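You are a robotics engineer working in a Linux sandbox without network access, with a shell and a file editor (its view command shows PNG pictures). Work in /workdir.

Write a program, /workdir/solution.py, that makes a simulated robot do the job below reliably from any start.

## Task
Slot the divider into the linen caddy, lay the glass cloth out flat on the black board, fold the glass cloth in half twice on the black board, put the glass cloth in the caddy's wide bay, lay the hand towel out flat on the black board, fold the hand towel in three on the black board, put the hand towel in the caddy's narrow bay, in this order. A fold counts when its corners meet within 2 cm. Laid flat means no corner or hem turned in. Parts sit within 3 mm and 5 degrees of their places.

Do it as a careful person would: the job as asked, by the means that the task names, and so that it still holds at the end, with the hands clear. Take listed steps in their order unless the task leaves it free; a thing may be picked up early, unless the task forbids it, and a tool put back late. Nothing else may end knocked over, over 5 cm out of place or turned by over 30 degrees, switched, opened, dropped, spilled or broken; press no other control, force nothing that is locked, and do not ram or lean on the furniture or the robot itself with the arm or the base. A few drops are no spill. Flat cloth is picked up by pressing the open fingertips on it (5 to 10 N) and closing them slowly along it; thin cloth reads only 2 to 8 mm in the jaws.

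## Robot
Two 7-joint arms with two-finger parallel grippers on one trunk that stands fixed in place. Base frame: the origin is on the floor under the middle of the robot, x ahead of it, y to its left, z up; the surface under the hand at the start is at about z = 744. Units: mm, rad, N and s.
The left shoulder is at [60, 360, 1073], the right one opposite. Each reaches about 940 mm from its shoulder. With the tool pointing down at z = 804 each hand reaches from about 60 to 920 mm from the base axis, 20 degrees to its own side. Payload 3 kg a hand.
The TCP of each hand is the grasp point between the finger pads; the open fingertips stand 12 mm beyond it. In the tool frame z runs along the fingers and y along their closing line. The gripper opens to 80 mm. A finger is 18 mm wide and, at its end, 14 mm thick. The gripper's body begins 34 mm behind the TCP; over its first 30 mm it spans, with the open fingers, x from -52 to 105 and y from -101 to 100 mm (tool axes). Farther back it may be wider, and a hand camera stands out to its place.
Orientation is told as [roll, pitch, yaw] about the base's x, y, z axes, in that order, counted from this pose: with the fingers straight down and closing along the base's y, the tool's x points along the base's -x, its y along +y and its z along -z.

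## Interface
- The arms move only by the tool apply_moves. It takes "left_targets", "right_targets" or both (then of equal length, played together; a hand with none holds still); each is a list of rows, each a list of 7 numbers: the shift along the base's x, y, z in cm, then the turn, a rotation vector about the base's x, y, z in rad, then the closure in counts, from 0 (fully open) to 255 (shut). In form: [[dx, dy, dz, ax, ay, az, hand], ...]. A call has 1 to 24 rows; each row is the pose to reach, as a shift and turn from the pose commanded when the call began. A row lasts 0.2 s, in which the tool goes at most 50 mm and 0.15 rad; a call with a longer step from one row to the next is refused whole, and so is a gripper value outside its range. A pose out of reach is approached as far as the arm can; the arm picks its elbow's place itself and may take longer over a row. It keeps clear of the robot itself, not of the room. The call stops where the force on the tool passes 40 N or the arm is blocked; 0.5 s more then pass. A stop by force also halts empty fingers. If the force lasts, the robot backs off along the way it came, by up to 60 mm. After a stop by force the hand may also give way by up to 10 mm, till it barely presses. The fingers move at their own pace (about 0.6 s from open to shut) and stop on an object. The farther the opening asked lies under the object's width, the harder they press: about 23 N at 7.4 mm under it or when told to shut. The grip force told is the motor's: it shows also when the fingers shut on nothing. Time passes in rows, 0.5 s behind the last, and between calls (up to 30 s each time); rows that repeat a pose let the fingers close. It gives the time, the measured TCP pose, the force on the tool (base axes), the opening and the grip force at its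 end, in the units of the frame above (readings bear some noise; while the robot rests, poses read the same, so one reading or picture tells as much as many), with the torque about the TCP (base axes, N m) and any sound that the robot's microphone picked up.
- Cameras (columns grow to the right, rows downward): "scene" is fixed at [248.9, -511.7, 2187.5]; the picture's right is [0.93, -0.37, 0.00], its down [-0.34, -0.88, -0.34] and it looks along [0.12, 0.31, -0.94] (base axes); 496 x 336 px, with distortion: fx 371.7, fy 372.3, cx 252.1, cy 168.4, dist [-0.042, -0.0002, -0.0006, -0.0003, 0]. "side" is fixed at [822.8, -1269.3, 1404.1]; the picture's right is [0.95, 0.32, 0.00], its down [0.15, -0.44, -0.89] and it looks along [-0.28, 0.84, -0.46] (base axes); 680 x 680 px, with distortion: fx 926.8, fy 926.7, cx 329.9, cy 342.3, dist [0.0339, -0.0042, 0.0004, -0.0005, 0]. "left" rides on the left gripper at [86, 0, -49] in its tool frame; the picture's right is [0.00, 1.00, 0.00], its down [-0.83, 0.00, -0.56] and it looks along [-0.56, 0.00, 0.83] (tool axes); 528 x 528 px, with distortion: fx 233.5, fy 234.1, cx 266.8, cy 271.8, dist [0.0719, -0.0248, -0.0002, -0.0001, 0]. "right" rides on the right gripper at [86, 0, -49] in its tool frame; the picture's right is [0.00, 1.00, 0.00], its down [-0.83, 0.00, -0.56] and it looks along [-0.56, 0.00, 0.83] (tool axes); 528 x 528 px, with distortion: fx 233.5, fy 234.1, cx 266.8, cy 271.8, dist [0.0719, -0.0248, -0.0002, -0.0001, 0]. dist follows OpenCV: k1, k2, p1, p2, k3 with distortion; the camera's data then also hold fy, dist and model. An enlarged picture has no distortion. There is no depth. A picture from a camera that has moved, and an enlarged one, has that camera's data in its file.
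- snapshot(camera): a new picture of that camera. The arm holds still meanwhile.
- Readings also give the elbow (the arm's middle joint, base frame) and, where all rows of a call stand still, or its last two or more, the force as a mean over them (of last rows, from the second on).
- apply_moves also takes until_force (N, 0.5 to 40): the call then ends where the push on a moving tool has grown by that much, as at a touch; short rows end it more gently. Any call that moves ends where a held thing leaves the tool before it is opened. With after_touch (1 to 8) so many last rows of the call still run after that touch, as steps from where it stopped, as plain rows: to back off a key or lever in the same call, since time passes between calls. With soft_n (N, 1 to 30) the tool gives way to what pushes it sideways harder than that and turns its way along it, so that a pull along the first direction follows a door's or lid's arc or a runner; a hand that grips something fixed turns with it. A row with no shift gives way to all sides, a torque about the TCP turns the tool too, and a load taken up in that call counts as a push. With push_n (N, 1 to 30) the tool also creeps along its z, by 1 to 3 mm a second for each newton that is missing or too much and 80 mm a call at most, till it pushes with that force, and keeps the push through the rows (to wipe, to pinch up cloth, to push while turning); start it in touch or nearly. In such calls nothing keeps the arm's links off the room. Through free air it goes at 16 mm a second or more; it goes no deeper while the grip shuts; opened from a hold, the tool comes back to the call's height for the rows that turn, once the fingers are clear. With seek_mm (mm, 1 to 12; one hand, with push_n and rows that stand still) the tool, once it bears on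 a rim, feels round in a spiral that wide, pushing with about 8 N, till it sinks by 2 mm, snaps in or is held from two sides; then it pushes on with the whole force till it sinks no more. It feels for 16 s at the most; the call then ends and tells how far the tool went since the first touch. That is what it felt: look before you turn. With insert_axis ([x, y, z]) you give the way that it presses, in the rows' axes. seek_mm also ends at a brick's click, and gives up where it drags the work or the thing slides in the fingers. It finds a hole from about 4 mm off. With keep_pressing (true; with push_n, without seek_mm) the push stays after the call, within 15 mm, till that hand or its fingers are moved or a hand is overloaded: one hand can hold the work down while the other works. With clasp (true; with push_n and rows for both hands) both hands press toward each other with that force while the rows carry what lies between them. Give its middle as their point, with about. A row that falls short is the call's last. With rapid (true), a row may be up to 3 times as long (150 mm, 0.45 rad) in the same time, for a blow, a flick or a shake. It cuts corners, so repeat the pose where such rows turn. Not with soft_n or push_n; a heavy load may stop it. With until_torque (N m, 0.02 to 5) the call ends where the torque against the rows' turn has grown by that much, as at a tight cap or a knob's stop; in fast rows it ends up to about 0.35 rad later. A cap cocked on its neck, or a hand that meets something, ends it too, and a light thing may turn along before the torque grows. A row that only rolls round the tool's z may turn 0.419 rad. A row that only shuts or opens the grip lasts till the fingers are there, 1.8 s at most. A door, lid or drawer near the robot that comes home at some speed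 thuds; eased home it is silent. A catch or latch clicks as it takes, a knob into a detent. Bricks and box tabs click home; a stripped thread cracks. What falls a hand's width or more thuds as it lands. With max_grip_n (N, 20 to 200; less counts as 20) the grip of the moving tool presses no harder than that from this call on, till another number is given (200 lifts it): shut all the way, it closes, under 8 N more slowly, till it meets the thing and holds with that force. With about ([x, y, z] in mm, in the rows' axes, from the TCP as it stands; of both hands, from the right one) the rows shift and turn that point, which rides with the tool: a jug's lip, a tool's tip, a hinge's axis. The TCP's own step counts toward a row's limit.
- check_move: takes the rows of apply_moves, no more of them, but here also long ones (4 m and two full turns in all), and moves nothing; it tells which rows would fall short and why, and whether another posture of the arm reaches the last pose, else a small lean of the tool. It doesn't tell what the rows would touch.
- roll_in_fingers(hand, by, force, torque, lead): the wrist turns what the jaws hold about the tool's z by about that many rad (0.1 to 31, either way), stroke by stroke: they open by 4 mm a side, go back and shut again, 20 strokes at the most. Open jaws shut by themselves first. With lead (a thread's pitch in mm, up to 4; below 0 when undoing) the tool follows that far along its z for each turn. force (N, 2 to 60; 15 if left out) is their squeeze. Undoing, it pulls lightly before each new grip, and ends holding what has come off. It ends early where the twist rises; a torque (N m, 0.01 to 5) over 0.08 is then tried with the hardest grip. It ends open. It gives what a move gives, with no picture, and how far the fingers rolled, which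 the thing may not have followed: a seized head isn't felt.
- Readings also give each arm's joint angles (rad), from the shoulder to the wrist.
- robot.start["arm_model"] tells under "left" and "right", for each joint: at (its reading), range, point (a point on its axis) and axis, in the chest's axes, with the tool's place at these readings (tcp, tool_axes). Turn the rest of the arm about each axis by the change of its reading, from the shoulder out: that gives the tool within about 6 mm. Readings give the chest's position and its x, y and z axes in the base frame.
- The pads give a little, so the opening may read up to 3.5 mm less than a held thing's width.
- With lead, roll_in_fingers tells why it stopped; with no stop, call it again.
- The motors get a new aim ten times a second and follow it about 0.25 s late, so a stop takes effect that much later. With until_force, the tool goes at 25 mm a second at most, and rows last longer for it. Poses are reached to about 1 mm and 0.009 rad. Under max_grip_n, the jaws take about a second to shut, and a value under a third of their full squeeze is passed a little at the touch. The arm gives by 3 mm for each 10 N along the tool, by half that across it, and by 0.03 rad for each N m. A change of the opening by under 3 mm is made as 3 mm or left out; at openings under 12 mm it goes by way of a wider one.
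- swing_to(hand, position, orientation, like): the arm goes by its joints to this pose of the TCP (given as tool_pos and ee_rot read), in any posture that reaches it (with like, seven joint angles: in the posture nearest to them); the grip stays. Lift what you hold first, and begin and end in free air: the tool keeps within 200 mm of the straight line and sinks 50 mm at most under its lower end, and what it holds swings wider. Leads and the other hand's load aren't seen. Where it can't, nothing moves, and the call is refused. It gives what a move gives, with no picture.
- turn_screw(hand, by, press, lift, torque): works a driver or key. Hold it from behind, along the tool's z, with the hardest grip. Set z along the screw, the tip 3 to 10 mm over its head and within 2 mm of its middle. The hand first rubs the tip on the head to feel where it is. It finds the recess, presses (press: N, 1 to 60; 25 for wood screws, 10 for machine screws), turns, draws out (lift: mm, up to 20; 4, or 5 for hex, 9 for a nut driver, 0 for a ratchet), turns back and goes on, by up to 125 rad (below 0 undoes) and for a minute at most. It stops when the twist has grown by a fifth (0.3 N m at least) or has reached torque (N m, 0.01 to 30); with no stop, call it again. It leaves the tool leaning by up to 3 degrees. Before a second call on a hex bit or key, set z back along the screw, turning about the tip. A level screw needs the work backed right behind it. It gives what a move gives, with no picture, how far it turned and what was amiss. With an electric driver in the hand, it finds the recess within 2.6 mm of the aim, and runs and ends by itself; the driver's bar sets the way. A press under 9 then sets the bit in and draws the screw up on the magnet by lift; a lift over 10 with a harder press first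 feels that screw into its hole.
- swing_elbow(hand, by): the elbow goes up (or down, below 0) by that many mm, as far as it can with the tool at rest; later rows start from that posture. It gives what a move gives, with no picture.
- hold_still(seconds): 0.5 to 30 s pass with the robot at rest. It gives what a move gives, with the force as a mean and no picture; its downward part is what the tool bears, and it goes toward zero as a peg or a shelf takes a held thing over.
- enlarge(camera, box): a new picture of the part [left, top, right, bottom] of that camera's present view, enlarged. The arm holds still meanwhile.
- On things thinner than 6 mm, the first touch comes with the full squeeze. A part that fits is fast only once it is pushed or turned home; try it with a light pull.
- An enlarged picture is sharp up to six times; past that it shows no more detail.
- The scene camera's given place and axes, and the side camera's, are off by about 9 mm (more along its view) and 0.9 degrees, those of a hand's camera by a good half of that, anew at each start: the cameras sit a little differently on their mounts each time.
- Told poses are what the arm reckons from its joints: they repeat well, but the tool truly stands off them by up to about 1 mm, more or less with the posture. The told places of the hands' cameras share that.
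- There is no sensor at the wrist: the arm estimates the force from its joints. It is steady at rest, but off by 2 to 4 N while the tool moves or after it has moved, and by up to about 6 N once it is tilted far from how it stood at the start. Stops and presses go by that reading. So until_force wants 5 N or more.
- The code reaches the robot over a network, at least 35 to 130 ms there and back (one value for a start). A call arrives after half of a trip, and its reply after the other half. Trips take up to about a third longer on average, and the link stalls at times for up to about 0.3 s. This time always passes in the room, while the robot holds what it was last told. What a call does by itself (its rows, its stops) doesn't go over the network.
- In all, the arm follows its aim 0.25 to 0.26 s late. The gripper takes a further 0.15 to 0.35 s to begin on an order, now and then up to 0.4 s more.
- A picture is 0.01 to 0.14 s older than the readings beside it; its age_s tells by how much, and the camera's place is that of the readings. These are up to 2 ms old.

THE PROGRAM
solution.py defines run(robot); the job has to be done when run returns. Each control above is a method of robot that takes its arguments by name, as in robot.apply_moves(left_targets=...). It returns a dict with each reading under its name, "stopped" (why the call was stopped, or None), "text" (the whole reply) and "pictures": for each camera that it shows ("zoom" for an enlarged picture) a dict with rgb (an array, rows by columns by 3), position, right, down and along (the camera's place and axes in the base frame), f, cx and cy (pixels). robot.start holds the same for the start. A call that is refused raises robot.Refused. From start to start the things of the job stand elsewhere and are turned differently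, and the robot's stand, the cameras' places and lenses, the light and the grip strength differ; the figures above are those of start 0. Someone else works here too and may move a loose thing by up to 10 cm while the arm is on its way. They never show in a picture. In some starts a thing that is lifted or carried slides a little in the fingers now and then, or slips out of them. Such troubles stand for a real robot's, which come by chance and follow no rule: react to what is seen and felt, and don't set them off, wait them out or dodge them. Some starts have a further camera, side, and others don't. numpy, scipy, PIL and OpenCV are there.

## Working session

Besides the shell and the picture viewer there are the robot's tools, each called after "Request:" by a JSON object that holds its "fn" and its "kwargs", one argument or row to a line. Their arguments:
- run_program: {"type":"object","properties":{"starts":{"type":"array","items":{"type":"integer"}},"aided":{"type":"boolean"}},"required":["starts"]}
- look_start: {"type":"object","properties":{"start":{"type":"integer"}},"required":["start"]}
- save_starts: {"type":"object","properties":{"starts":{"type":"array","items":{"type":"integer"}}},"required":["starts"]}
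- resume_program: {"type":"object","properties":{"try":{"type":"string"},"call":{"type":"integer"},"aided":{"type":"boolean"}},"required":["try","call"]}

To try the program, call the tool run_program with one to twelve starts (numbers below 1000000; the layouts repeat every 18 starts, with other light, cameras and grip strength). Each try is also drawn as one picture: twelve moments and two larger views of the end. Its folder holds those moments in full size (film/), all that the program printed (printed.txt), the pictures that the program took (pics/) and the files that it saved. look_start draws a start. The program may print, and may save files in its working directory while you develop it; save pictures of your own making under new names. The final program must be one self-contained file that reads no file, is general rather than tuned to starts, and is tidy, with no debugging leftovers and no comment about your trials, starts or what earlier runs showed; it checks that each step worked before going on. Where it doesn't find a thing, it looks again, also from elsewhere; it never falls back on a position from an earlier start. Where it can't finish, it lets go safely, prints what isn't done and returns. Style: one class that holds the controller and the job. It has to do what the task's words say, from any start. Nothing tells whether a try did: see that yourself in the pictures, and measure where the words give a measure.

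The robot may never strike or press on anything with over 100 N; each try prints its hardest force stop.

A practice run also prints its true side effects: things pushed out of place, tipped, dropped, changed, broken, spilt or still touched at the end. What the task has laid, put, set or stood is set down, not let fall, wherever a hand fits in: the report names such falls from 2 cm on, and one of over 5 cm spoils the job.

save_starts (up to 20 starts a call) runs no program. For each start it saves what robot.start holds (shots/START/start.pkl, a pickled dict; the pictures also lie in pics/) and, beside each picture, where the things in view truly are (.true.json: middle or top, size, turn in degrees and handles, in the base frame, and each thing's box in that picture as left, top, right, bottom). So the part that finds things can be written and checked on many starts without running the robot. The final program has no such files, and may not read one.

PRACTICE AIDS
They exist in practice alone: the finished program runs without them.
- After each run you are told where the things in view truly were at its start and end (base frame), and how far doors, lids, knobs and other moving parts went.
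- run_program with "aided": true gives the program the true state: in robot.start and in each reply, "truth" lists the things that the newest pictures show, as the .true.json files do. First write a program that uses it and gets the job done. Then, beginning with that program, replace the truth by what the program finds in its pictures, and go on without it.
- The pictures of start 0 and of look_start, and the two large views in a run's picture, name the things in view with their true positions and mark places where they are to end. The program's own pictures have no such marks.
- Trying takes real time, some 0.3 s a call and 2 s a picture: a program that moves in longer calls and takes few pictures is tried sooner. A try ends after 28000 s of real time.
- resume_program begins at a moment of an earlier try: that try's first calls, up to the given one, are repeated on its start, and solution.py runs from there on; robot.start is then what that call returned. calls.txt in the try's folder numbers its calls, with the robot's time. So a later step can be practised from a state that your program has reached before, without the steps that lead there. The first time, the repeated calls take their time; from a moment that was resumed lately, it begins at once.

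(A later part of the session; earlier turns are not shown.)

```bash
cd /workdir && cat src/g_fold.py src/h_stow.py src/i_job.py
```

```text
    # ------------------------------------------------------------------ folding

    def measure(self, cloth, frame, layers):
        """The outline and the corners of a folded cloth that should have the size of a footprint and lie about there."""
        outline = self.find_cloth(cloth, frame.middle, 380.0, layers)
        corners, blunt = outline.corners(frame.yaw)
        errors = side_lengths(corners) - np.tile(frame.size, 2)
        self.dbg("measured", outline=outline.points, layers=layers, size=frame.size, errors=errors, blunt=blunt, strays=outline.strays(corners), corners=corners.round().tolist())
        if np.abs(errors * (2, 1, 2, 1)).max() > self.leeway or outline.strays(corners) > self.leeway * 0.4:
            raise Trouble("the %s isn't folded true" % cloth.name)
        return outline, corners

    def approach(self, cloth, outline, plan, wary):
        """Take the hands over their nips; if wary, False where the cloth no longer lies within its outline."""
        if self.travel(self.over(plan.nips, plan.poses, 135)):
            return False
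        shown = np.concatenate([outline.edges_shown(self.picture(hand), cloth) for hand in plan.nips])
        self.dbg("pair", shown=np.mean(shown), count=len(shown), nips={h: tuple(n) for h, n in plan.nips.items()})
        return not wary or np.sum(~shown) <= 0.2 * len(shown)

    def shove(self, cloth, frame, layers, toward, plan_next, bar=np.inf):
        """Slide a folded cloth toward a place, as far as the board goes and turned as best suits the next step.

        Returns its new footprint; None, with nothing moved, if the next step wouldn't cost less than a bar there.
        """
        best = bar, None
        for swing in sorted(np.arange(6, -7, -1) * 0.29, key=abs):
            goal = Frame(self.board.middle, frame.yaw + swing, frame.size)
            room = self.board.size / 2 - 32 - np.abs(self.board.local(goal.corners())).max(axis=0)
            if 0.2 * abs(swing) < best[0] and room.min() >= 0:
                goal = goal._replace(middle=self.board.world(np.clip(self.board.local(toward), -room, room)))
                plans = [plan_next(goal._replace(yaw=goal.yaw + play)) for play in (-0.12, 0.12)]
                cost = 0.2 * abs(swing) + max(plan.cost if plan else np.inf for plan in plans)
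                best = (cost, goal) if cost < best[0] - 0.05 else best
        if best[1]:
            self.slide(*(f._replace(middle=f.world((-25, 0))) for f in (frame, best[1])), layers * cloth.layer / 2)
        elif bar == np.inf:
            raise Trouble("the %s can't be brought within reach" % cloth.name)
        return best[1]

    def arch_stages(self, arch):
        """The stages from over the fold down to where the hem is let go, and on; None for one out of reach.

        The third rolls the fold to its place, as lower down a pull only drags the whole cloth. The hands lean
        ahead and keep the cloth taut, so that the hem falls forward.
        """
        rise, pull = arch.rise, arch.pull
        path = ((rise - 10, rise - 30), (rise - 20, rise - 34), (0.6 * rise - pull, 0.6 * rise), (0.36 * rise - pull, 0.36 * rise),
                (HEM_DROP - 4 - 0.3 * pull, HEM_DROP), (-20.0, HEM_DROP + 8))
        for (back, up), tilt in zip(path, [arch.peek] + [-HEM_TILT] * 5):
            points = {h: goal + at_height(-back * arch.way, up) for h, goal in arch.goals.items()}
            yield self.stance(points, arch.yaws, lean=lean_toward(tilt * arch.way))

    def fold_options(self, cloth, near, far, insets, layers, shift):
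        """The ways to bring two corners, one for each hand, toward two others so that so many layers result.

        For a first fold the cloth is lifted whole and its free end laid down where the held one lay, or by a shift
        further in; the hands lay the lower part and come back with the upper. A second fold is turned over.
        """
        held, short_of = layers // 2, (cloth.long / 3 + 18) * (cloth.layers - layers == 1)
        span, across = np.mean([far[h] - near[h] for h in HANDS], axis=0), unit(near["left"] - near["right"])
        length, bite = np.linalg.norm(span), (cloth.bite, DOUBLE_BITE)[held - 1]
        rise, flap = (length - short_of) / 2, HEM_FLAP * (held > 1)
        if layers > 2:
            inward = way = unit(span)
            far, lifts = {h: far[h] - bite / 2 * way for h in HANDS}, [(0.65 * rise, 0.8 * rise)]
        else:
            inward = unit(span - (span @ across) * across)
            way, far = -inward, {h: near[h] + shift * inward for h in HANDS}
            lifts = [(0.24 * length, 0.56 * length), (0.24 * length, length + 5), (shift - RUN_UP, length + 14), (shift - RUN_UP + 20, length - 3),
                     (shift + 93, length - 64), (shift + length - rise + 12, rise - 18)]
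        after = Frame.around([at - back * way for at in far.values() for back in (0, length - rise)], angle_of(way))
        nips = {h: Nip.at_edge(near[h] - SIDE[h] * insets[h] * across, inward, bite, held * cloth.layer, 7.0)._replace(stacked=held > 1)
                for h in HANDS}
        runs = {h: (far[h] - nips[h].at) @ way - short_of - flap for h in HANDS}
        goals = {h: at_height(nips[h].at + runs[h] * way - SIDE[h] * HEM_SLACK * across, BOARD_Z + 0.6 * loft(cloth, layers)) for h in HANDS}
        for cost, poses in self.pinch_stances(nips, held * cloth.layer):
            arch = Arch(goals, way, rise - flap, FOLD_PULL[layers], {h: poses[h].yaw for h in HANDS}, 0.3 * (short_of > 0))
            stages = list(takewhile(bool, self.arch_stages(arch)))
            up = len(stages) == 6 and [self.stance({h: at_height(nips[h].at + ahead * inward, BOARD_Z + height) for h in HANDS}, arch.yaws)
                                       for ahead, height in [(34.0, 48.0)] + lifts]
            if up and all(up) and min(pose.at[0] for stage in up for pose in stage.values()) > NEAREST_X:
                upright = sum(np.linalg.norm(pose.lean + lean_toward(HEM_TILT * way)) for pose in stages[4].values())
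                cost += sum(0.2 * SIDE[h] * heading(arch.yaws[h]) @ across + 0.2 for h in HANDS) + 3 * upright
                cost += max(60 - min(self.arm_gap(poses), self.arm_gap(stages[4])), 0) / 40
                cost += max(self.board.outside(after.corners()).max() + 45, 0) / 100
                yield Fold(cost, near, nips, poses, up, arch, far, after, layers, [min(HANDS, key=insets.get)] * (held - 1))

    def plan_fold(self, cloth, corners, layers):
        """The best fold into so many layers across the side between the first two corners; None if there is none.

        Before a fold into four layers that side is the crease. A fold into three carries the second corner toward
        the first; any other may go either way.
        """
        insets = np.repeat(DOUBLE_INSETS if layers == 4 else (HEM_INSET, HEM_INSET), 2)
        ends, options = [[1, 2], [2, 1]] + [[0, 3], [3, 0]] * (layers != 3), []
        for end, shift in product(np.array(ends), (0.0,) if layers > 2 else (20.0, 60.0, 100.0, 140.0)):
            if abs(wrap(angle_of(corners[end[0]] - corners[end[1]]) - 1.25)) < 1.7:
                near, far, inset = (dict(zip(HANDS, pair)) for pair in (corners[end], corners[end ^ 1], insets[end]))
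                options += self.fold_options(cloth, near, far, inset, layers, shift)
        return min(options, key=lambda plan: plan.cost, default=None)

    def stays_behind(self, hand, cloth, plan):
        """Whether a hand that has lifted a corner still sees a hem behind the place of its pinch."""
        nip, inward = plan.nips[hand], unit(plan.near[OTHER[hand]] - plan.near[hand])
        hem = hem_seen(self.picture(hand), cloth, self.board, at_height(nip.at, BOARD_Z), -nip.closing, np.outer(np.arange(14.0, 44.0), inward), 50.0)
        self.dbg("behind", hand=hand, count=int(np.sum(np.array(hem) > 0)), w=[self.width(h) for h in HANDS])
        return np.sum(np.array(hem) > 0) > 15

    def take_corners(self, cloth, plan):
        """Pinch two corners with all their layers and lift them a little; False if they lie on the board again."""
        if not self.pinch(plan.nips, plan.poses, 4.0, at_height(8 * plan.nips["left"].closing, 25)):
            return False
        self.move(plan.up[:1], 24.0)
        if all(map(self.holds, HANDS)) and max(map(self.width, HANDS)) < WAD and not any(self.stays_behind(h, cloth, plan) for h in plan.loose):
            return True
        self.put_back(plan.nips, plan.poses)
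        return False

    def corner_shift(self, hand, cloth, expected, way, across, length):
        """How far from where it is expected a hand's camera sees a corner, ahead and to the left; nan if unseen."""
        view = self.picture(hand)
        view.last_row = 0.3
        ahead, aside = corner_seen(view, cloth, self.board, expected, np.array([way, SIDE[hand] * across]))
        crease = expected + at_height((ahead - length) * way + aside * SIDE[hand] * across, 7.0)
        found = [] if np.isnan(aside) else hem_seen(view, cloth, self.board, crease, -way, np.outer(np.arange(-45.0, -10.0), SIDE[hand] * across), 50.0)
        return np.array([ahead, aside * SIDE[hand], np.median(found) if len(found) > 5 else np.nan])

    def fold(self, cloth, outline, plan, wary):
        """Carry two corners over, steering by the two that stay; False if it hasn't taken them up.

        A lower part that has been laid with a corner turned in is lifted and laid again.
        """
        def go(stages, pace):
            if self.move(stages, pace) or not all(map(self.holds, HANDS)):
                raise Trouble("the %s has slipped or caught" % cloth.name)

        def look():
            return np.array([self.corner_shift(h, cloth, arch.goals[h] + offsets[h], way, across, plan.after.size[0]) for h in HANDS])

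        if not (self.approach(cloth, outline, plan, wary) and self.take_corners(cloth, plan)):
            return False
        arch, way = plan.arch, plan.arch.way
        across = normal_of(way) * np.sign(normal_of(way) @ (plan.far["left"] - plan.far["right"]))
        offsets = {h: at_height(plan.far[h], outline.z) - arch.goals[h] for h in HANDS}
        stages = list(self.arch_stages(arch))
        for attempt in range(3 if plan.layers == 2 else 1):
            go(plan.up[1 + (attempt > 0):], 38.0)
            go(stages[:1], 24.0)
            seen = look()
            self.dbg("fold up", seen=seen.tolist())
            if seen[0, 1] - seen[1, 1] > -12:
                break
        ahead, aside, _ = np.nan_to_num(np.where(np.isnan(seen), seen[::-1], seen)).T
        arch = arch.moved(np.outer(ahead, way) + aside.mean() * across)
        stages = [new or old for new, old in zip(self.arch_stages(arch), stages)]
        go(stages[1:5], 24.0)
        self.dbg("fold top", seen=look().tolist())
        self.dbg("fold down", way=way, w=[self.width(h) for h in HANDS], lean=[self.pose(h).lean for h in HANDS], goals=arch.goals)
        self.grip(HANDS, [20.0])
        self.dbg("opened")
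        self.move(stages[5:], 12.0)
        self.dbg("stroked")
        self.move([self.shifted(HANDS, 100 * UP)])
        self.dbg("landed", pics=[self.picture(h).size for h in HANDS])
        self.untwist()
        middle, half = sum(arch.goals.values())[:2] / 2, plan.after.size[1] / 2 - 22
        self.smooth({h: middle + SIDE[h] * half * across - 50 * way for h in HANDS}, way, plan.layers * cloth.layer)
        self.dbg("smoothed")
        self.held = list(plan.after.corners()[::3]) * 3
        return True

    def fold_again(self, cloth, sheet):
        """Make the second fold of a cloth that lies about a footprint, its hems ahead.

        Returns the packet's footprint, with its first side leading to an end that has only hems.
        """
        for attempt in range(8):
            outline, corners = self.measure(cloth, sheet, 2)
            sheet = Frame.through(corners)._replace(size=sheet.size)
            corners = np.roll(corners, int(cloth is GLASS_CLOTH), axis=0)
            plan = self.plan_fold(cloth, corners, cloth.layers) if self.board.outside(corners).max() < -10 else None
            self.log("second fold", plan and plan.cost)
            lying, bar = Frame.through(corners), plan.cost - (2.0 if attempt or cloth is HAND_TOWEL else 0.1) if plan else np.inf
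            goal = self.shove(cloth, lying, 2, BETWEEN_HANDS, lambda frame: self.plan_fold(cloth, frame.corners(), cloth.layers), bar)
            if goal:
                sheet = Frame(goal.middle, sheet.yaw + goal.yaw - lying.yaw, sheet.size)
            elif self.fold(cloth, outline, plan, attempt % 3 < 2):
                return plan.after.facing(sheet.yaw + np.pi / 2 * (cloth is HAND_TOWEL))
        raise Trouble("the %s can't be taken up for its second fold" % cloth.name)

    # ------------------------------------------------------------------ stowing

    def bay(self, cloth):
        """The floor of the wide bay for the glass cloth, of the narrow one for the towel."""
        side = np.sign(self.slot) * (-1 if cloth is GLASS_CLOTH else 1)
        inner = CADDY_SIZE / 2 - CADDY_WALL
        near, far = self.slot + side * DIVIDER_SIZE[1] / 2, side * inner[1]
        return Frame(self.caddy.world((0, (near + far) / 2)), self.caddy.yaw, np.array([2 * inner[0], abs(far - near)]))

    def laying_stages(self, hand, cloth, length, way, yaw):
        """The stages that trail a hanging packet along its bay, in about a direction; None if they are out of reach.

        The last leads backward, so that no drooping corner is drawn under the held end.
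        """
        bay = self.bay(cloth).facing(angle_of(way))
        yaw, drop = yaw + wrap(bay.yaw - angle_of(way)), length - RIDGE + 10
        foot, end, low = 25 - bay.size[0] / 2, bay.size[0] / 2 - 58, cloth.layers * cloth.layer
        path = (foot, drop + 90), (foot, drop + 12), (foot + 55, drop - 22), (end - 20, low + 50), (end, low + 30), (end - 14, low)
        stages = [self.stance({hand: at_height(bay.world((x, 0)), CADDY_FLOOR_Z + z)}, {hand: yaw}) for x, z in path]
        return stages if all(stages) else None

    def plan_carry(self, cloth, packet, bite=RIDGE):
        """How to take a folded cloth by an end that has only hems and lay it in its bay; None if it can't be done."""
        hand, length, options = self.hand_for(self.caddy.middle), packet.size[0], []
        thickness = 0.7 * cloth.layers * cloth.layer
        for held in [packet] + [packet.facing(packet.yaw + np.pi)] * (cloth is HAND_TOWEL):
            nips = {hand: Nip.at_edge(held.world((length / 2, 0)), -held.axes[0], bite, thickness + 1, 6.0)._replace(stacked=True)}
            for cost, poses in self.pinch_stances(nips, thickness):
                up = [self.stance({hand: at_height(held.world((x, 0)), z)}, {hand: poses[hand].yaw}) for x, z in
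                      ((length / 2 - 17, BOARD_Z + 10), (length / 2 - 87, BOARD_Z + 110), (-0.25 * length, RIM_Z + length - 20))]
                for way, laps in product(np.outer((1, -1), self.caddy.axes[0]), (-1, 0, 1)):
                    swing = wrap(angle_of(way) - held.yaw) + 2 * np.pi * laps
                    down = abs(swing) < 4 and all(up) and self.laying_stages(hand, cloth, length, way, poses[hand].yaw + swing)
                    if down:
                        leans = sum(np.linalg.norm(stage[hand].lean) for stage in up + down + down[-1:] * 3)
                        options.append(Carry(cost + 0.15 * abs(swing) + leans / 2, held, nips, poses, up, way, poses[hand].yaw + swing))
        return min(options, key=lambda plan: plan.cost, default=None)

    def take_packet(self, cloth, plan):
        """Pinch up a packet's end and lift it; False, with the packet lying as before, if too little is held."""
        (hand,), out = plan.nips, plan.packet.axes[0]
        if not self.pinch(plan.nips, plan.poses, 7.0, at_height(-16 * out, 50)):
            return False
        self.dbg("peeled", w=self.width(hand), pic=self.picture(hand).size)
        if self.width(hand) > 0.6 * cloth.layers * cloth.layer:
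            return True
        self.move(plan.up[:1], 20.0)
        self.open_ridge(hand)
        return False

    def open_ridge(self, hand):
        """Let go of a ridge at a packet's end; the fingers bear on the cloth as they part, which draws it flat."""
        self.grip([hand], [0.0] * 4, push_n=4.0)
        pose, width = self.pose(hand), self.width(hand)
        self.dbg("carry", z=fingertips(pose)[2], f=self.force(hand))
        stages = [{hand: pose._replace(at=pose.at - 0.5 * UP, opening=min(width + gap, 80.0))} for gap in np.linspace(10, RIDGE, 7)]
        self.move(stages[:1] * 2)
        self.move(stages[1:])
        self.dbg("carry", z=fingertips(pose)[2], f=self.force(hand))
        self.move([self.shifted([hand], 100 * UP)])

    def lay_packet(self, cloth, plan):
        """Carry the packet over its bay, follow the caddy if that has been moved, and lay the packet down."""
        (hand,), length = plan.nips, plan.packet.size[0]
        stages = self.laying_stages(hand, cloth, length, plan.way, plan.yaw)
        self.move(plan.up[1:], 30.0)
        for _ in range(3):
            self.move(stages[:1], 30.0)
            if not self.holds(hand):
                raise Trouble("the %s has slipped" % cloth.name)
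            view = self.picture(hand)
            caddy, support = fit_box(view, self.caddy, (110.0, 40.0, 10.0, 4.0), CADDY_LOOKS)
            self.dbg("carry", w=self.width(hand), shift=caddy.middle - self.caddy.middle, support=support.tolist())
            if support.max(axis=1).min() < 8 or np.abs(caddy.corners() - self.caddy.corners()).max() < 9:
                break
            self.caddy = caddy
            stages = self.laying_stages(hand, cloth, length, plan.way, plan.yaw) or stages
        self.go(stages[1:], 20.0)
        self.open_ridge(hand)

    def check_stowed(self, cloth, packet):
        """Make sure that the packet lies within its bay and has kept its shape."""
        self.find_caddy()
        bay = self.bay(cloth)
        outline = Outline.find(self.look_along(self.hand_for(bay.middle), bay), cloth, self.table, self.caddy, cloth.layers)
        self.dbg("stowed", over=outline and bay.outside(outline.points).max(), size=outline and Frame.around(outline.points, bay.yaw).size, was=packet.size, area=outline and outline.area / packet.size.prod())
        if outline is None or bay.outside(outline.points).max() > 16 or not 0.85 < outline.area / packet.size.prod() < 1.2:
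            raise Trouble("the %s doesn't lie folded in its bay" % cloth.name)

    def stow(self, cloth, packet):
        """Put a folded cloth into its bay; how much of its end is taken changes from one try to the next."""
        size = packet.size
        for attempt, more in enumerate((2, 10, 6) * 3):
            self.find_caddy()
            outline, corners = self.measure(cloth, packet._replace(size=size).facing(packet.yaw + np.pi / 2), cloth.layers)
            packet = Frame.through(corners).facing(packet.yaw)
            plan = self.plan_carry(cloth, packet, RIDGE + more)
            if plan is None or self.board.outside(corners).max() > -5:
                toward = self.board.world(np.clip(self.board.local(self.caddy.middle), (0, -60), 60))
                packet = self.shove(cloth, packet, cloth.layers, toward, lambda goal: self.plan_carry(cloth, goal))
            elif self.approach(cloth, outline, plan, attempt % 3 < 2) and self.take_packet(cloth, plan):
                self.lay_packet(cloth, plan)
                return self.check_stowed(cloth, packet)
        raise Trouble("the folded %s can't be taken up whole" % cloth.name)

    # ------------------------------------------------------------------ the job

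    def release(self):
        """Park the empty hands, and set down whatever the others still hold."""
        holding = list(filter(self.holds, HANDS))
        for hand in set(HANDS).difference(holding):
            if self.tcp(hand)[2] < TRAVEL_Z:
                self.let_go([hand])
            if holding:
                self.move([{hand: self.rest_pose(hand)}])
        if holding:
            self.set_down(holding)

    def put_away(self, cloth, done):
        """Spread, fold and stow a cloth, beginning anew if a step has gone wrong; done counts the steps that hold."""
        near, before = None, len(done)
        for attempt in range(self.rounds):
            del done[before:]
            self.arm_room = ARM_GAP
            try:
                outline, first = self.spread(cloth, near)
                done.append("spread")
                near = outline.middle
                if self.fold(cloth, outline, first, attempt % 3 < 2):
                    packet = self.fold_again(cloth, first.after)
                    done.append("folded")
                    self.stow(cloth, packet)
                    done.append("stowed")
                    return
            except (Trouble, self.robot.Refused) as trouble:
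                self.log("TROUBLE", trouble)
                near = None
                self.release()
        raise Trouble("the %s has been tried %d times" % (cloth.name, attempt + 1))

    def work(self):
        done = []
        try:
            self.find_workplace()
            self.fit_divider()
            done.append("fitted")
            for cloth in (GLASS_CLOTH, HAND_TOWEL):
                self.heap = None
                self.put_away(cloth, done)
            self.travel({})
        except (Trouble, self.robot.Refused) as trouble:
            print("Stopped because %s. Not done: %s." % (trouble, "; ".join(STEPS[len(done):])))
            self.release()
            self.travel({})
```

```bash
cd /workdir && cat src/dev.py | head -80; cat exp/e21.py; cut -c1-170 runs/101_start103/printed.txt | head -40
```

```text
import time, pickle, traceback, json
SX=[565.0,598.6,427.3,406.1,672.8,473.4,507.5,462.2,483.9,519.6,600.4,652.7,624.2,567.9,403.9,617.8,408.6,547.0]
np.set_printoptions(precision=1,suppress=True,linewidth=200)
CAP=[1e9]
class Spy:
    def __init__(s,robot):
        s.r=robot;s.start=robot.start;s.Refused=robot.Refused;s.truth={};s.n=0;s.t0=time.time();s.t=robot.start.get('time_s',0);s.f=open('log.txt','w');s.g=open('texts.txt','w');s.last=robot.start;s.note(robot.start)
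    def note(s,o):
        for x in o.get('truth') or []: s.truth[x['name']]=x
        if 'time_s' in o: s.t=o['time_s'];s.last=o
    def log(s,*a): print('[%d %.0f|%.0f]'%(s.n,s.t,time.time()-s.t0),*a,file=s.f,flush=True)
    def __getattr__(s,name):
        def call(**kw):
            if time.time()-s.t0>CAP[0]: raise TimeoutError
            o=getattr(s.r,name)(**kw);s.n+=1;s.note(o)
            print('#',s.n,name,{k:(v if 'targets' not in k else (len(v),np.round(v[-1],2).tolist())) for k,v in kw.items()},'\n',o['text'],file=s.g,flush=True)
            for n in('glass cloth','hand towel'):
                if n in s.truth: print('T',n,s.truth[n]['own_corners'],file=s.g,flush=True)
            if o.get('stopped'): s.log('STOPPED',o['stopped'])
            for c,p in (o.get('pictures') or {}).items():
                q=dict(p);q['rgb']=cv2.imencode('.png',p['rgb'][:,:,::-1])[1]
                pickle.dump(dict(pic=q,cam=kw.get('camera'),truth=s.truth,state={k:v for k,v in s.last.items() if k not in('pictures','truth','text','arm_model')},extra=s.extra()),open('p%04d.pkl'%s.n,'wb'))
            return o
        return call
class Dev(LinenJob):
    def __init__(s,robot):
        spy=Spy(robot);spy.extra=lambda:{k:(tuple(v) if isinstance(v,tuple) else v) for k,v in vars(s).items() if k in('mount','board','caddy','table','slot','tint','heap')}
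        if 'arm_model' not in robot.start:
            spy.start=dict(robot.hold_still(seconds=.5));spy.note(spy.start);spy.start['arm_model']={h:{'point':[[60,360*SIDE[h],0]]} for h in HANDS}
        super().__init__(spy);s.log=spy.log;s.T=spy.truth
        s.k=int(np.argmin(np.abs(np.array(SX)-spy.start['left_tool_pos'][0])))
    fine=False;pulls=(6.,6.);flipcost=.8;more=1.;tries=7;rounds=3;leeway=40;cur='glass cloth';sidepics=()
    def dbg(s,tag,**kw):
        if tag in('tilted','opened','stroked'):
            if not s.fine:return
            s.robot.enlarge(camera='right',box=[264-130,375-130,264+130,375+130])
        t=s.T.get(s.cur)
        s.log('DBG',tag,{k:(round(v,2) if isinstance(v,float) else v) for k,v in kw.items() if k not in('outline','tips','nips','cloth','corners')},*( (np.array(t['own_corners']).astype(int).tolist(),t['lies_open']) if t else ()))
        pickle.dump(dict(tag=tag,n=s.robot.n,truth=t,**kw),open('d%04d_%s.pkl'%(s.robot.n,tag.replace(' ','_')),'wb'))
        if tag in s.sidepics:
            hs=[h for h in HANDS if s.opening[h]==0] or HANDS;c=np.mean([s.tcp(h) for h in hs],0)
            s.zoom(c-[0,0,(c[2]-BOARD_Z)/4],max(130,.6*(c[2]-BOARD_Z),np.linalg.norm(s.tcp(hs[0])-c)+50))
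    def put_away(s,c,d): s.cur=c.name;return super().put_away(c,d)
    def restore(s):
        s.robot.snapshot(camera='scene');b=[v for k,v in s.T.items() if 'board' in k][0];b=np.array((b.get('top') or b.get('middle') or b.get('centre'))[:2])
        for k,v in min(CTXS,key=lambda c:np.linalg.norm(b-c['board'][0])).items():
            if isinstance(v,tuple): v=Frame(np.array(v[0]),v[1],np.array(v[2]))
            elif isinstance(v,dict): v={a:np.array(b) for a,b in v.items()}
            setattr(s,k,v)
        s.tint=s.tint or {c:np.ones(3) for c in('left','right','scene')};s.slot=s.slot or 23.
        for h in HANDS:
            s.opening[h]=0. if s.width(h)<16 else s.width(h)
    def zoom(s,at,r=110,cam='side'):
        try:
            if not hasattr(s,'sv'): s.sv=View(s.robot.snapshot(camera=cam)['pictures'][cam])
            s.enlarged(cam,s.sv,np.array([at[:2],at[:2]]),np.array([at[2]-r*.6,at[2]+r*.3]),r)
        except Exception: pass
    def jaws(s,hs=HANDS,r=95):
        for h in hs: s.robot.enlarge(camera=h,box=[264-r,375-r,264+r,375+r])
    def own(s,n): return np.array(s.T[n]['own_corners'])
def run(robot):
    j=Exp(robot)
    try: j.main()
    except Exception: j.log('EXC',traceback.format_exc())
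    j.log('END')
def _see(s,tag,pic=True):
    if not pic: s.robot.snapshot(camera='scene')
    else:
        hs=s.watch;c=np.mean([s.tcp(h) for h in hs],0);s.zoom(at_height(c,min(c[2],790)),70 if len(hs)==1 else np.linalg.norm(s.tcp(hs[0])-c)+30)
    s.dbg('see',what=tag,at=[fingertips(s.pose(h)).round() for h in HANDS])
Dev.see=_see;Dev.watch=HANDS
VAR=0
CAP[0]=2600
class Exp(Dev):
    sidepics=();tries=16;rounds=3;leeway=80
    def main(s):
        s.work()
Stopped because the divider would not go into its slot. Not done: slot the divider into the caddy; lay the glass cloth out flat; fold the glass cloth in half twice; put t
```

```bash
cd /workdir && cut -c1-200 runs/101_start103/log.txt | head -30; ls runs/101_start103/pics | head -30
```

```text
[16 20|41] calibrated Frame(middle=array([624.3,  28.5]), yaw=np.float64(-0.00017236789400016986), size=array([518.9, 439. ])) 0.14543487739047012 {'left': array([1., 1., 1.], dtype=float32), 'right':
[18 26|49] caddy Frame(middle=array([ 529.1, -405.3]), yaw=np.float64(-0.0014597274135767677), size=array([306., 374.])) [[25, 25], [20, 20]]
[20 27|52] caddy Frame(middle=array([ 530.2, -403.7]), yaw=np.float64(0.0008891473808583985), size=array([306., 374.])) [[25, 25], [20, 20]]
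[22 30|57] divider Frame(middle=array([ 716.4, -430.4]), yaw=1.4871752373522429, size=array([267.7,  10.2]))
[22 30|57] stands Frame(middle=array([ 716.7, -422.7]), yaw=np.float64(1.4852163784531298), size=array([288.,  12.])) [[3, 2], [16, 19]]
[24 32|61] close look [-0.   0.2] [[0, 0], [7, 7]]
[25 34|63] STOPPED stopped in row 3 (right hand): the force on the tool changed by as much as was asked; the commanded pose now lies on the row's line, as far along as the tool got
[28 38|69] caddy Frame(middle=array([ 530.1, -403.9]), yaw=np.float64(0.0005011245958794533), size=array([306., 374.])) [[25, 25], [20, 20]]
[30 41|75] divider Frame(middle=array([ 717. , -425.6]), yaw=1.4873958756658305, size=array([278. ,   9.9]))
[30 41|75] stands Frame(middle=array([ 717.1, -422.6]), yaw=np.float64(1.4853349623922507), size=array([288.,  12.])) [[3, 2], [16, 19]]
[32 43|79] close look [-0.   0.7] [[0, 0], [7, 7]]
[33 46|82] STOPPED stopped in row 3 (right hand): the force on the tool changed by as much as was asked; the commanded pose now lies on the row's line, as far along as the tool got
[36 50|88] caddy Frame(middle=array([ 530.1, -404. ]), yaw=np.float64(0.00033908563675608664), size=array([306., 374.])) [[25, 25], [20, 20]]
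[38 54|94] divider Frame(middle=array([ 716.8, -425.5]), yaw=1.4872995073561204, size=array([277.7,   9.9]))
[38 54|94] stands Frame(middle=array([ 716.8, -422.7]), yaw=np.float64(1.4839516497895568), size=array([288.,  12.])) [[3, 2], [15, 19]]
[40 57|99] close look [-0.   0.4] [[0, 0], [7, 7]]
[41 59|101] STOPPED stopped in row 3 (right hand): the force on the tool changed by as much as was asked; the commanded pose now lies on the row's line, as far along as the tool got
[44 64|108] caddy Frame(middle=array([ 530., -404.]), yaw=np.float64(0.0004964535172680228), size=array([306., 374.])) [[25, 25], [20, 20]]
[46 66|114] divider Frame(middle=array([ 716.9, -425.9]), yaw=1.486765061336905, size=array([278.2,  10.1]))
[46 66|114] stands Frame(middle=array([ 716.7, -423. ]), yaw=np.float64(1.4816403057563339), size=array([288.,  12.])) [[3, 3], [15, 19]]
[48 69|118] close look [-0.   0.1] [[0, 0], [7, 7]]
[49 71|121] STOPPED stopped in row 3 (right hand): the force on the tool changed by as much as was asked; the commanded pose now lies on the row's line, as far along as the tool got
[52 76|127] caddy Frame(middle=array([ 529.8, -404.1]), yaw=np.float64(0.0010879272140447154), size=array([306., 374.])) [[25, 25], [20, 20]]
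[54 79|133] divider Frame(middle=array([ 716.5, -430.5]), yaw=1.4870366760966478, size=array([268.7,  10.1]))
[54 79|133] stands Frame(middle=array([ 716.9, -422.6]), yaw=np.float64(1.4818935460450071), size=array([288.,  12.])) [[3, 2], [15, 19]]
[56 81|137] close look [-0.   0.5] [[0, 0], [7, 7]]
[57 84|140] STOPPED stopped in row 3 (right hand): the force on the tool changed by as much as was asked; the commanded pose now lies on the row's line, as far along as the tool got
[60 88|146] caddy Frame(middle=array([ 530.1, -404. ]), yaw=np.float64(0.001028040991935844), size=array([306., 374.])) [[25, 25], [20, 20]]
[62 90|151] divider Frame(middle=array([ 716.7, -428.3]), yaw=1.4874737292147446, size=array([272.2,  10. ]))
[62 90|151] stands Frame(middle=array([ 716.6, -422.9]), yaw=np.float64(1.484231407245374), size=array([288.,  12.])) [[3, 2], [14, 19]]
000_left.json
000_left.png
000_right.json
000_right.png
000_scene.json
000_scene.png
000_side.json
000_side.png
002_scene.json
002_scene.png
004_left.json
004_left.png
007_left.json
007_left.png
009_left.json
009_left.png
012_right.json
012_right.png
014_right.json
014_right.png
016_right.json
016_right.png
019_right.json
019_right.png
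022_right.json
022_right.png
024_right.json
024_right.png
026_right.json
026_right.png
```

```bash
cd /workdir && grep -A14 '^# 25 ' runs/101_start103/texts.txt | cut -c1-260; grep -A14 '^# 41 ' runs/101_start103/texts.txt | grep -E 'right_(tool|force|width)' | cut -c1-200
```

```text
# 25 apply_moves {'until_force': 15.0, 'right_targets': (4, [0.08, -0.03, -5.79, -0.0, 0.01, 0.0, 128.0])} 
 time_s: 34.4
left_tool_pos: [352.6, 632.6, 1080.4]
left_ee_rot: [-0.002, -0.005, 0.0]
left_force: [-0.6, -0.3, 0.2]
left_ft_torque: [0.01, -0.12, -0.05]
left_width: 79.9
left_finger_force: 0.0
left_joint angles: [-0.347, -0.496, -0.372, 2.512, -0.19, 1.101, -0.592]
left_elbow: [-28.2, 360.0, 1388.1]
right_tool_pos: [716.8, -423.5, 807.2]
right_ee_rot: [0.0, 0.004, 1.482]
right_force: [-0.3, 0.3, -0.2]
right_ft_torque: [-0.07, 0.12, 0.24]
right_width: 40.1
right_tool_pos: [716.7, -422.0, 807.3]
right_force: [-2.0, 1.5, -0.9]
right_width: 40.1
```

```bash
cd /workdir && for s in 92 94 97 99 101 102 104 105 106; do echo == $s; grep -E 'stowed|STOPPED|TROUBLE' runs/101_start$s/log.txt | grep -v 'as much as was asked' | cut -c1-235 | head -14; done
```

```text
== 92
[80 136|366] STOPPED stopped in row 3 (right hand): the force on the tool passed its limit at 40 N (the readings are from after the stop); the commanded pose is now the measured one
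[88 150|426] STOPPED stopped in row 4 (right hand): the force on the tool passed its limit at 51 N (the readings are from after the stop); the commanded pose is now the measured one
[332 526|1559] DBG stowed {'over': np.float64(5.19), 'size': array([215.1, 161.9]), 'was': array([217.1, 154. ]), 'area': np.float64(0.86)} [[539, -548, 747], [469, -497, 752], [572, -535, 767], [554, -549, 747]] 0.24
[482 776|2310] DBG stowed {'over': np.float64(-3.15), 'size': array([267. , 121.5]), 'was': array([255.7, 116.6]), 'area': np.float64(0.99)} [[584, -270, 761], [340, -238, 776], [327, -304, 754], [557, -364, 756]] 0.35
== 94
[77 132|297] STOPPED stopped in row 1 (right hand): the force on the tool passed its limit at 41 N (the readings are from after the stop); the commanded pose is now the measured one
[121 218|553] STOPPED stopped in row 20 (right hand): the force on the tool passed its limit at 40 N (the readings are from after the stop); the commanded pose is now the measured one
[122 220|558] STOPPED stopped in row 1 (right hand): the force on the tool passed its limit at 40 N (the readings are from after the stop); the commanded pose is now the measured one
[211 386|1062] STOPPED stopped in row 20 (right hand): the force on the tool passed its limit at 44 N (the readings are from after the stop); the commanded pose is now the measured one
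[349 588|1712] DBG stowed {'over': np.float64(-13.18), 'size': array([206.3, 161.3]), 'was': array([215.8, 155.4]), 'area': np.float64(0.8)} [[312, -797, 747], [323, -809, 747], [316, -807, 753], [324, -800, 751]] 0.23
[349 588|1712] TROUBLE the glass cloth doesn't lie folded in its bay
[401 616|1781] TROUBLE the glass cloth would not lie flat
[453 644|1851] TROUBLE the glass cloth would not lie flat
== 97
[206 338|1063] DBG stowed {'over': np.float64(-5.46), 'size': array([218.1, 165.5]), 'was': array([217.3, 162.2]), 'area': np.float64(0.92)} [[415, -424, 748], [401, -400, 763], [401, -422, 766], [404, -423, 747]] 0.27
[367 598|1799] DBG stowed {'over': np.float64(-7.48), 'size': array([256.3, 123.6]), 'was': array([254.3, 118.9]), 'area': np.float64(0.98)} [[670, -269, 757], [426, -248, 754], [409, -344, 763], [653, -364, 767]] 0.36
== 99
[91 150|388] STOPPED stopped in row 3 (right hand): the force on the tool passed its limit at 40 N (the readings are from after the stop); the commanded pose is now the measured one
[107 178|490] STOPPED stopped in row 3 (right hand): the force on the tool passed its limit at 40 N (the readings are from after the stop); the commanded pose is now the measured one
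[153 277|811] STOPPED stopped in row 3 (right hand): the force on the tool passed its limit at 40 N (the readings are from after the stop); the commanded pose is now the measured one
[170 308|904] STOPPED stopped in row 3 (right hand): the force on the tool passed its limit at 40 N (the readings are from after the stop); the commanded pose is now the measured one
[221 402|1185] STOPPED stopped in row 3 (left hand): the force on the tool passed its limit at 40 N (the readings are from after the stop); the commanded pose is now the measured one
[318 550|1696] DBG stowed {'over': np.float64(-3.83), 'size': array([161.2, 157.2]), 'was': array([213.7, 159.3]), 'area': np.float64(0.53)} [[396, -901, 747], [409, -925, 750], [394, -901, 747], [405, -896, 748]] 0.26
[318 550|1696] TROUBLE the glass cloth doesn't lie folded in its bay
[368 575|1761] TROUBLE the glass cloth would not lie flat
[418 601|1827] TROUBLE the glass cloth would not lie flat
== 101
[159 292|868] STOPPED stopped in row 3 (left hand): the force on the tool passed its limit at 40 N (the readings are from after the stop); the commanded pose is now the measured one
[293 554|1622] STOPPED stopped in row 22 (left hand): the force on the tool passed its limit at 40 N (the readings are from after the stop); the commanded pose is now the measured one
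[297 560|1636] TROUBLE the glass cloth would not lie flat
[333 624|1799] STOPPED stopped in row 22 (left hand): the force on the tool passed its limit at 40 N (the readings are from after the stop); the commanded pose is now the measured one
[347 645|1843] STOPPED stopped in row 3 (right hand): the force on the tool passed its limit at 40 N (the readings are from after the stop); the commanded pose is now the measured one
[348 646|1848] STOPPED stopped in row 3 (right hand): the force on the tool passed its limit at 40 N (the readings are from after the stop); the commanded pose is now the measured one
[350 648|1854] STOPPED stopped in row 1 (right hand): the force on the tool passed its limit at 40 N (the readings are from after the stop); the commanded pose is now the measured one
[469 838|2527] DBG stowed {'over': np.float64(-10.82), 'size': array([214.5, 155.1]), 'was': array([216.5, 155.8]), 'area': np.float64(0.9)} [[401, -855, 757], [417, -835, 747], [399, -852, 747], [401, -858, 757]] 0.25
== 102
[281 478|1461] DBG stowed {'over': np.float64(-4.79), 'size': array([217.7, 157.6]), 'was': array([216.2, 152.1]), 'area': np.float64(0.94)} [[600, -612, 762], [601, -609, 747], [600, -611, 748], [596, -617, 750]] 0.25
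[462 777|2371] DBG stowed {'over': np.float64(4.06), 'size': array([256.4, 124.4]), 'was': array([251.9, 119.5]), 'area': np.float64(0.98)} [[362, -292, 764], [604, -313, 765], [596, -420, 769], [361, -391, 757]] 0.34
== 104
[101 169|359] STOPPED stopped in row 3 (right hand): the force on the tool passed its limit at 40 N (the readings are from after the stop); the commanded pose is now the measured one
[119 200|473] STOPPED stopped in row 3 (left hand): the force on the tool passed its limit at 40 N (the readings are from after the stop); the commanded pose is now the measured one
[149 257|671] STOPPED stopped in row 3 (right hand): the force on the tool passed its limit at 40 N (the readings are from after the stop); the commanded pose is now the measured one
[404 692|1969] DBG stowed {'over': np.float64(-6.06), 'size': array([216.9, 158.6]), 'was': array([213.8, 153.4]), 'area': np.float64(0.8)} [[299, -823, 747], [310, -818, 764], [307, -826, 761], [313, -819, 747]] 0.24
[404 692|1969] TROUBLE the glass cloth doesn't lie folded in its bay
[456 722|2044] TROUBLE the glass cloth would not lie flat
== 105
[151 281|857] STOPPED stopped in row 4 (right hand): the force on the tool passed its limit at 40 N (the readings are from after the stop); the commanded pose is now the measured one
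[170 325|987] STOPPED stopped in row 3 (right hand): the force on the tool passed its limit at 40 N (the readings are from after the stop); the commanded pose is now the measured one
[195 368|1130] STOPPED stopped in row 3 (right hand): the force on the tool passed its limit at 40 N (the readings are from after the stop); the commanded pose is now the measured one
[411 591|1719] TROUBLE the glass cloth would not lie flat
    return self.check_stowed(cloth, packet)
  File "solution.py", line 1999, in check_stowed
== 106
[148 274|856] STOPPED stopped in row 3 (left hand): the force on the tool passed its limit at 40 N (the readings are from after the stop); the commanded pose is now the measured one
[173 326|1001] STOPPED stopped in row 20 (right hand): the force on the tool passed its limit at 54 N (the readings are from after the stop); the commanded pose is now the measured one
[276 486|1561] DBG stowed {'over': np.float64(-7.8), 'size': array([223.3, 160.5]), 'was': array([219.5, 154.8]), 'area': np.float64(0.89)} [[317, -711, 749], [317, -717, 748], [300, -724, 755], [312, -711, 747]] 0.25
[299 527|1664] STOPPED stopped in row 3 (left hand): the force on the tool passed its limit at 40 N (the readings are from after the stop); the commanded pose is now the measured one
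[466 830|2600] DBG stowed {'over': np.float64(-2.46), 'size': array([251.9, 120.5]), 'was': array([253.7, 118.4]), 'area': np.float64(0.93)} [[534, -548, 766], [297, -557, 764], [308, -648, 770], [541, -642, 758]] 0.34
```

```bash
cd /workdir && rm -f view/a.png; python3 rv.py '101*' stowed 'True' 5 260 0.9 | tail -3; cat rv.py
```

```text
12
from off import *
# rv.py runglob tags filter COLS half_mm px_per_mm : rectified top views with true corners (numbered by height)
tiles=[];R=float(sys.argv[5]);k=float(sys.argv[6])
for run in sorted(glob.glob('runs/'+sys.argv[1])):
    D=dbgs(run)
    for i,d in enumerate(D):
        prev=D[i-1]['tag'];name=d['truth']['name'][0];layers=d.get('layers');st=int(run.split('start')[1].split('_')[0])
        if d['tag'] in sys.argv[2].split(',') and eval(sys.argv[3]):
            n=max(m for m in range(d['n']-4,d['n']+1) if os.path.exists(run+'/p%04d.pkl'%m));v,p=vw(run,n)
            C=np.array(d['truth']['own_corners'])
            F=Frame.around(d['outline']) if 'outline' in d else Frame(np.array(d['truth']['centre'][:2]),0.,np.ones(2))
            if 'outline' in d:
                F=F.facing(F.yaw+np.pi/2*np.argmax(F.size))
                if F.local(C.mean(0))[1]<0:F=F.facing(F.yaw+np.pi)
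            t=np.arange(-R,R,1/k);ty=t[np.abs(t)<R*.8];g=F.middle+t[None,:,None]*F.axes[0]-ty[:,None,None]*F.axes[1]
            im=np.clip(v.colours(g,750.)*1.2,0,255).astype(np.uint8)[:,:,::-1].copy()
            for c in C:
                q=F.local(v.on_level(v.pixels(c[None,:2],c[2]),750.)[0]);cv2.circle(im,(int((q[0]+R)*k),int((-q[1]-ty[0])*k)),2,(0,255,0) if c[2]<747 else (255,0,0) if c[2]<758 else (255,0,255),-1)
            cv2.putText(im,'%d:%d'%(st,d['n']),(2,12),0,.45,(0,255,255),1);tiles.append(im)
sheet(tiles,int(sys.argv[4]));print(len(tiles))
```

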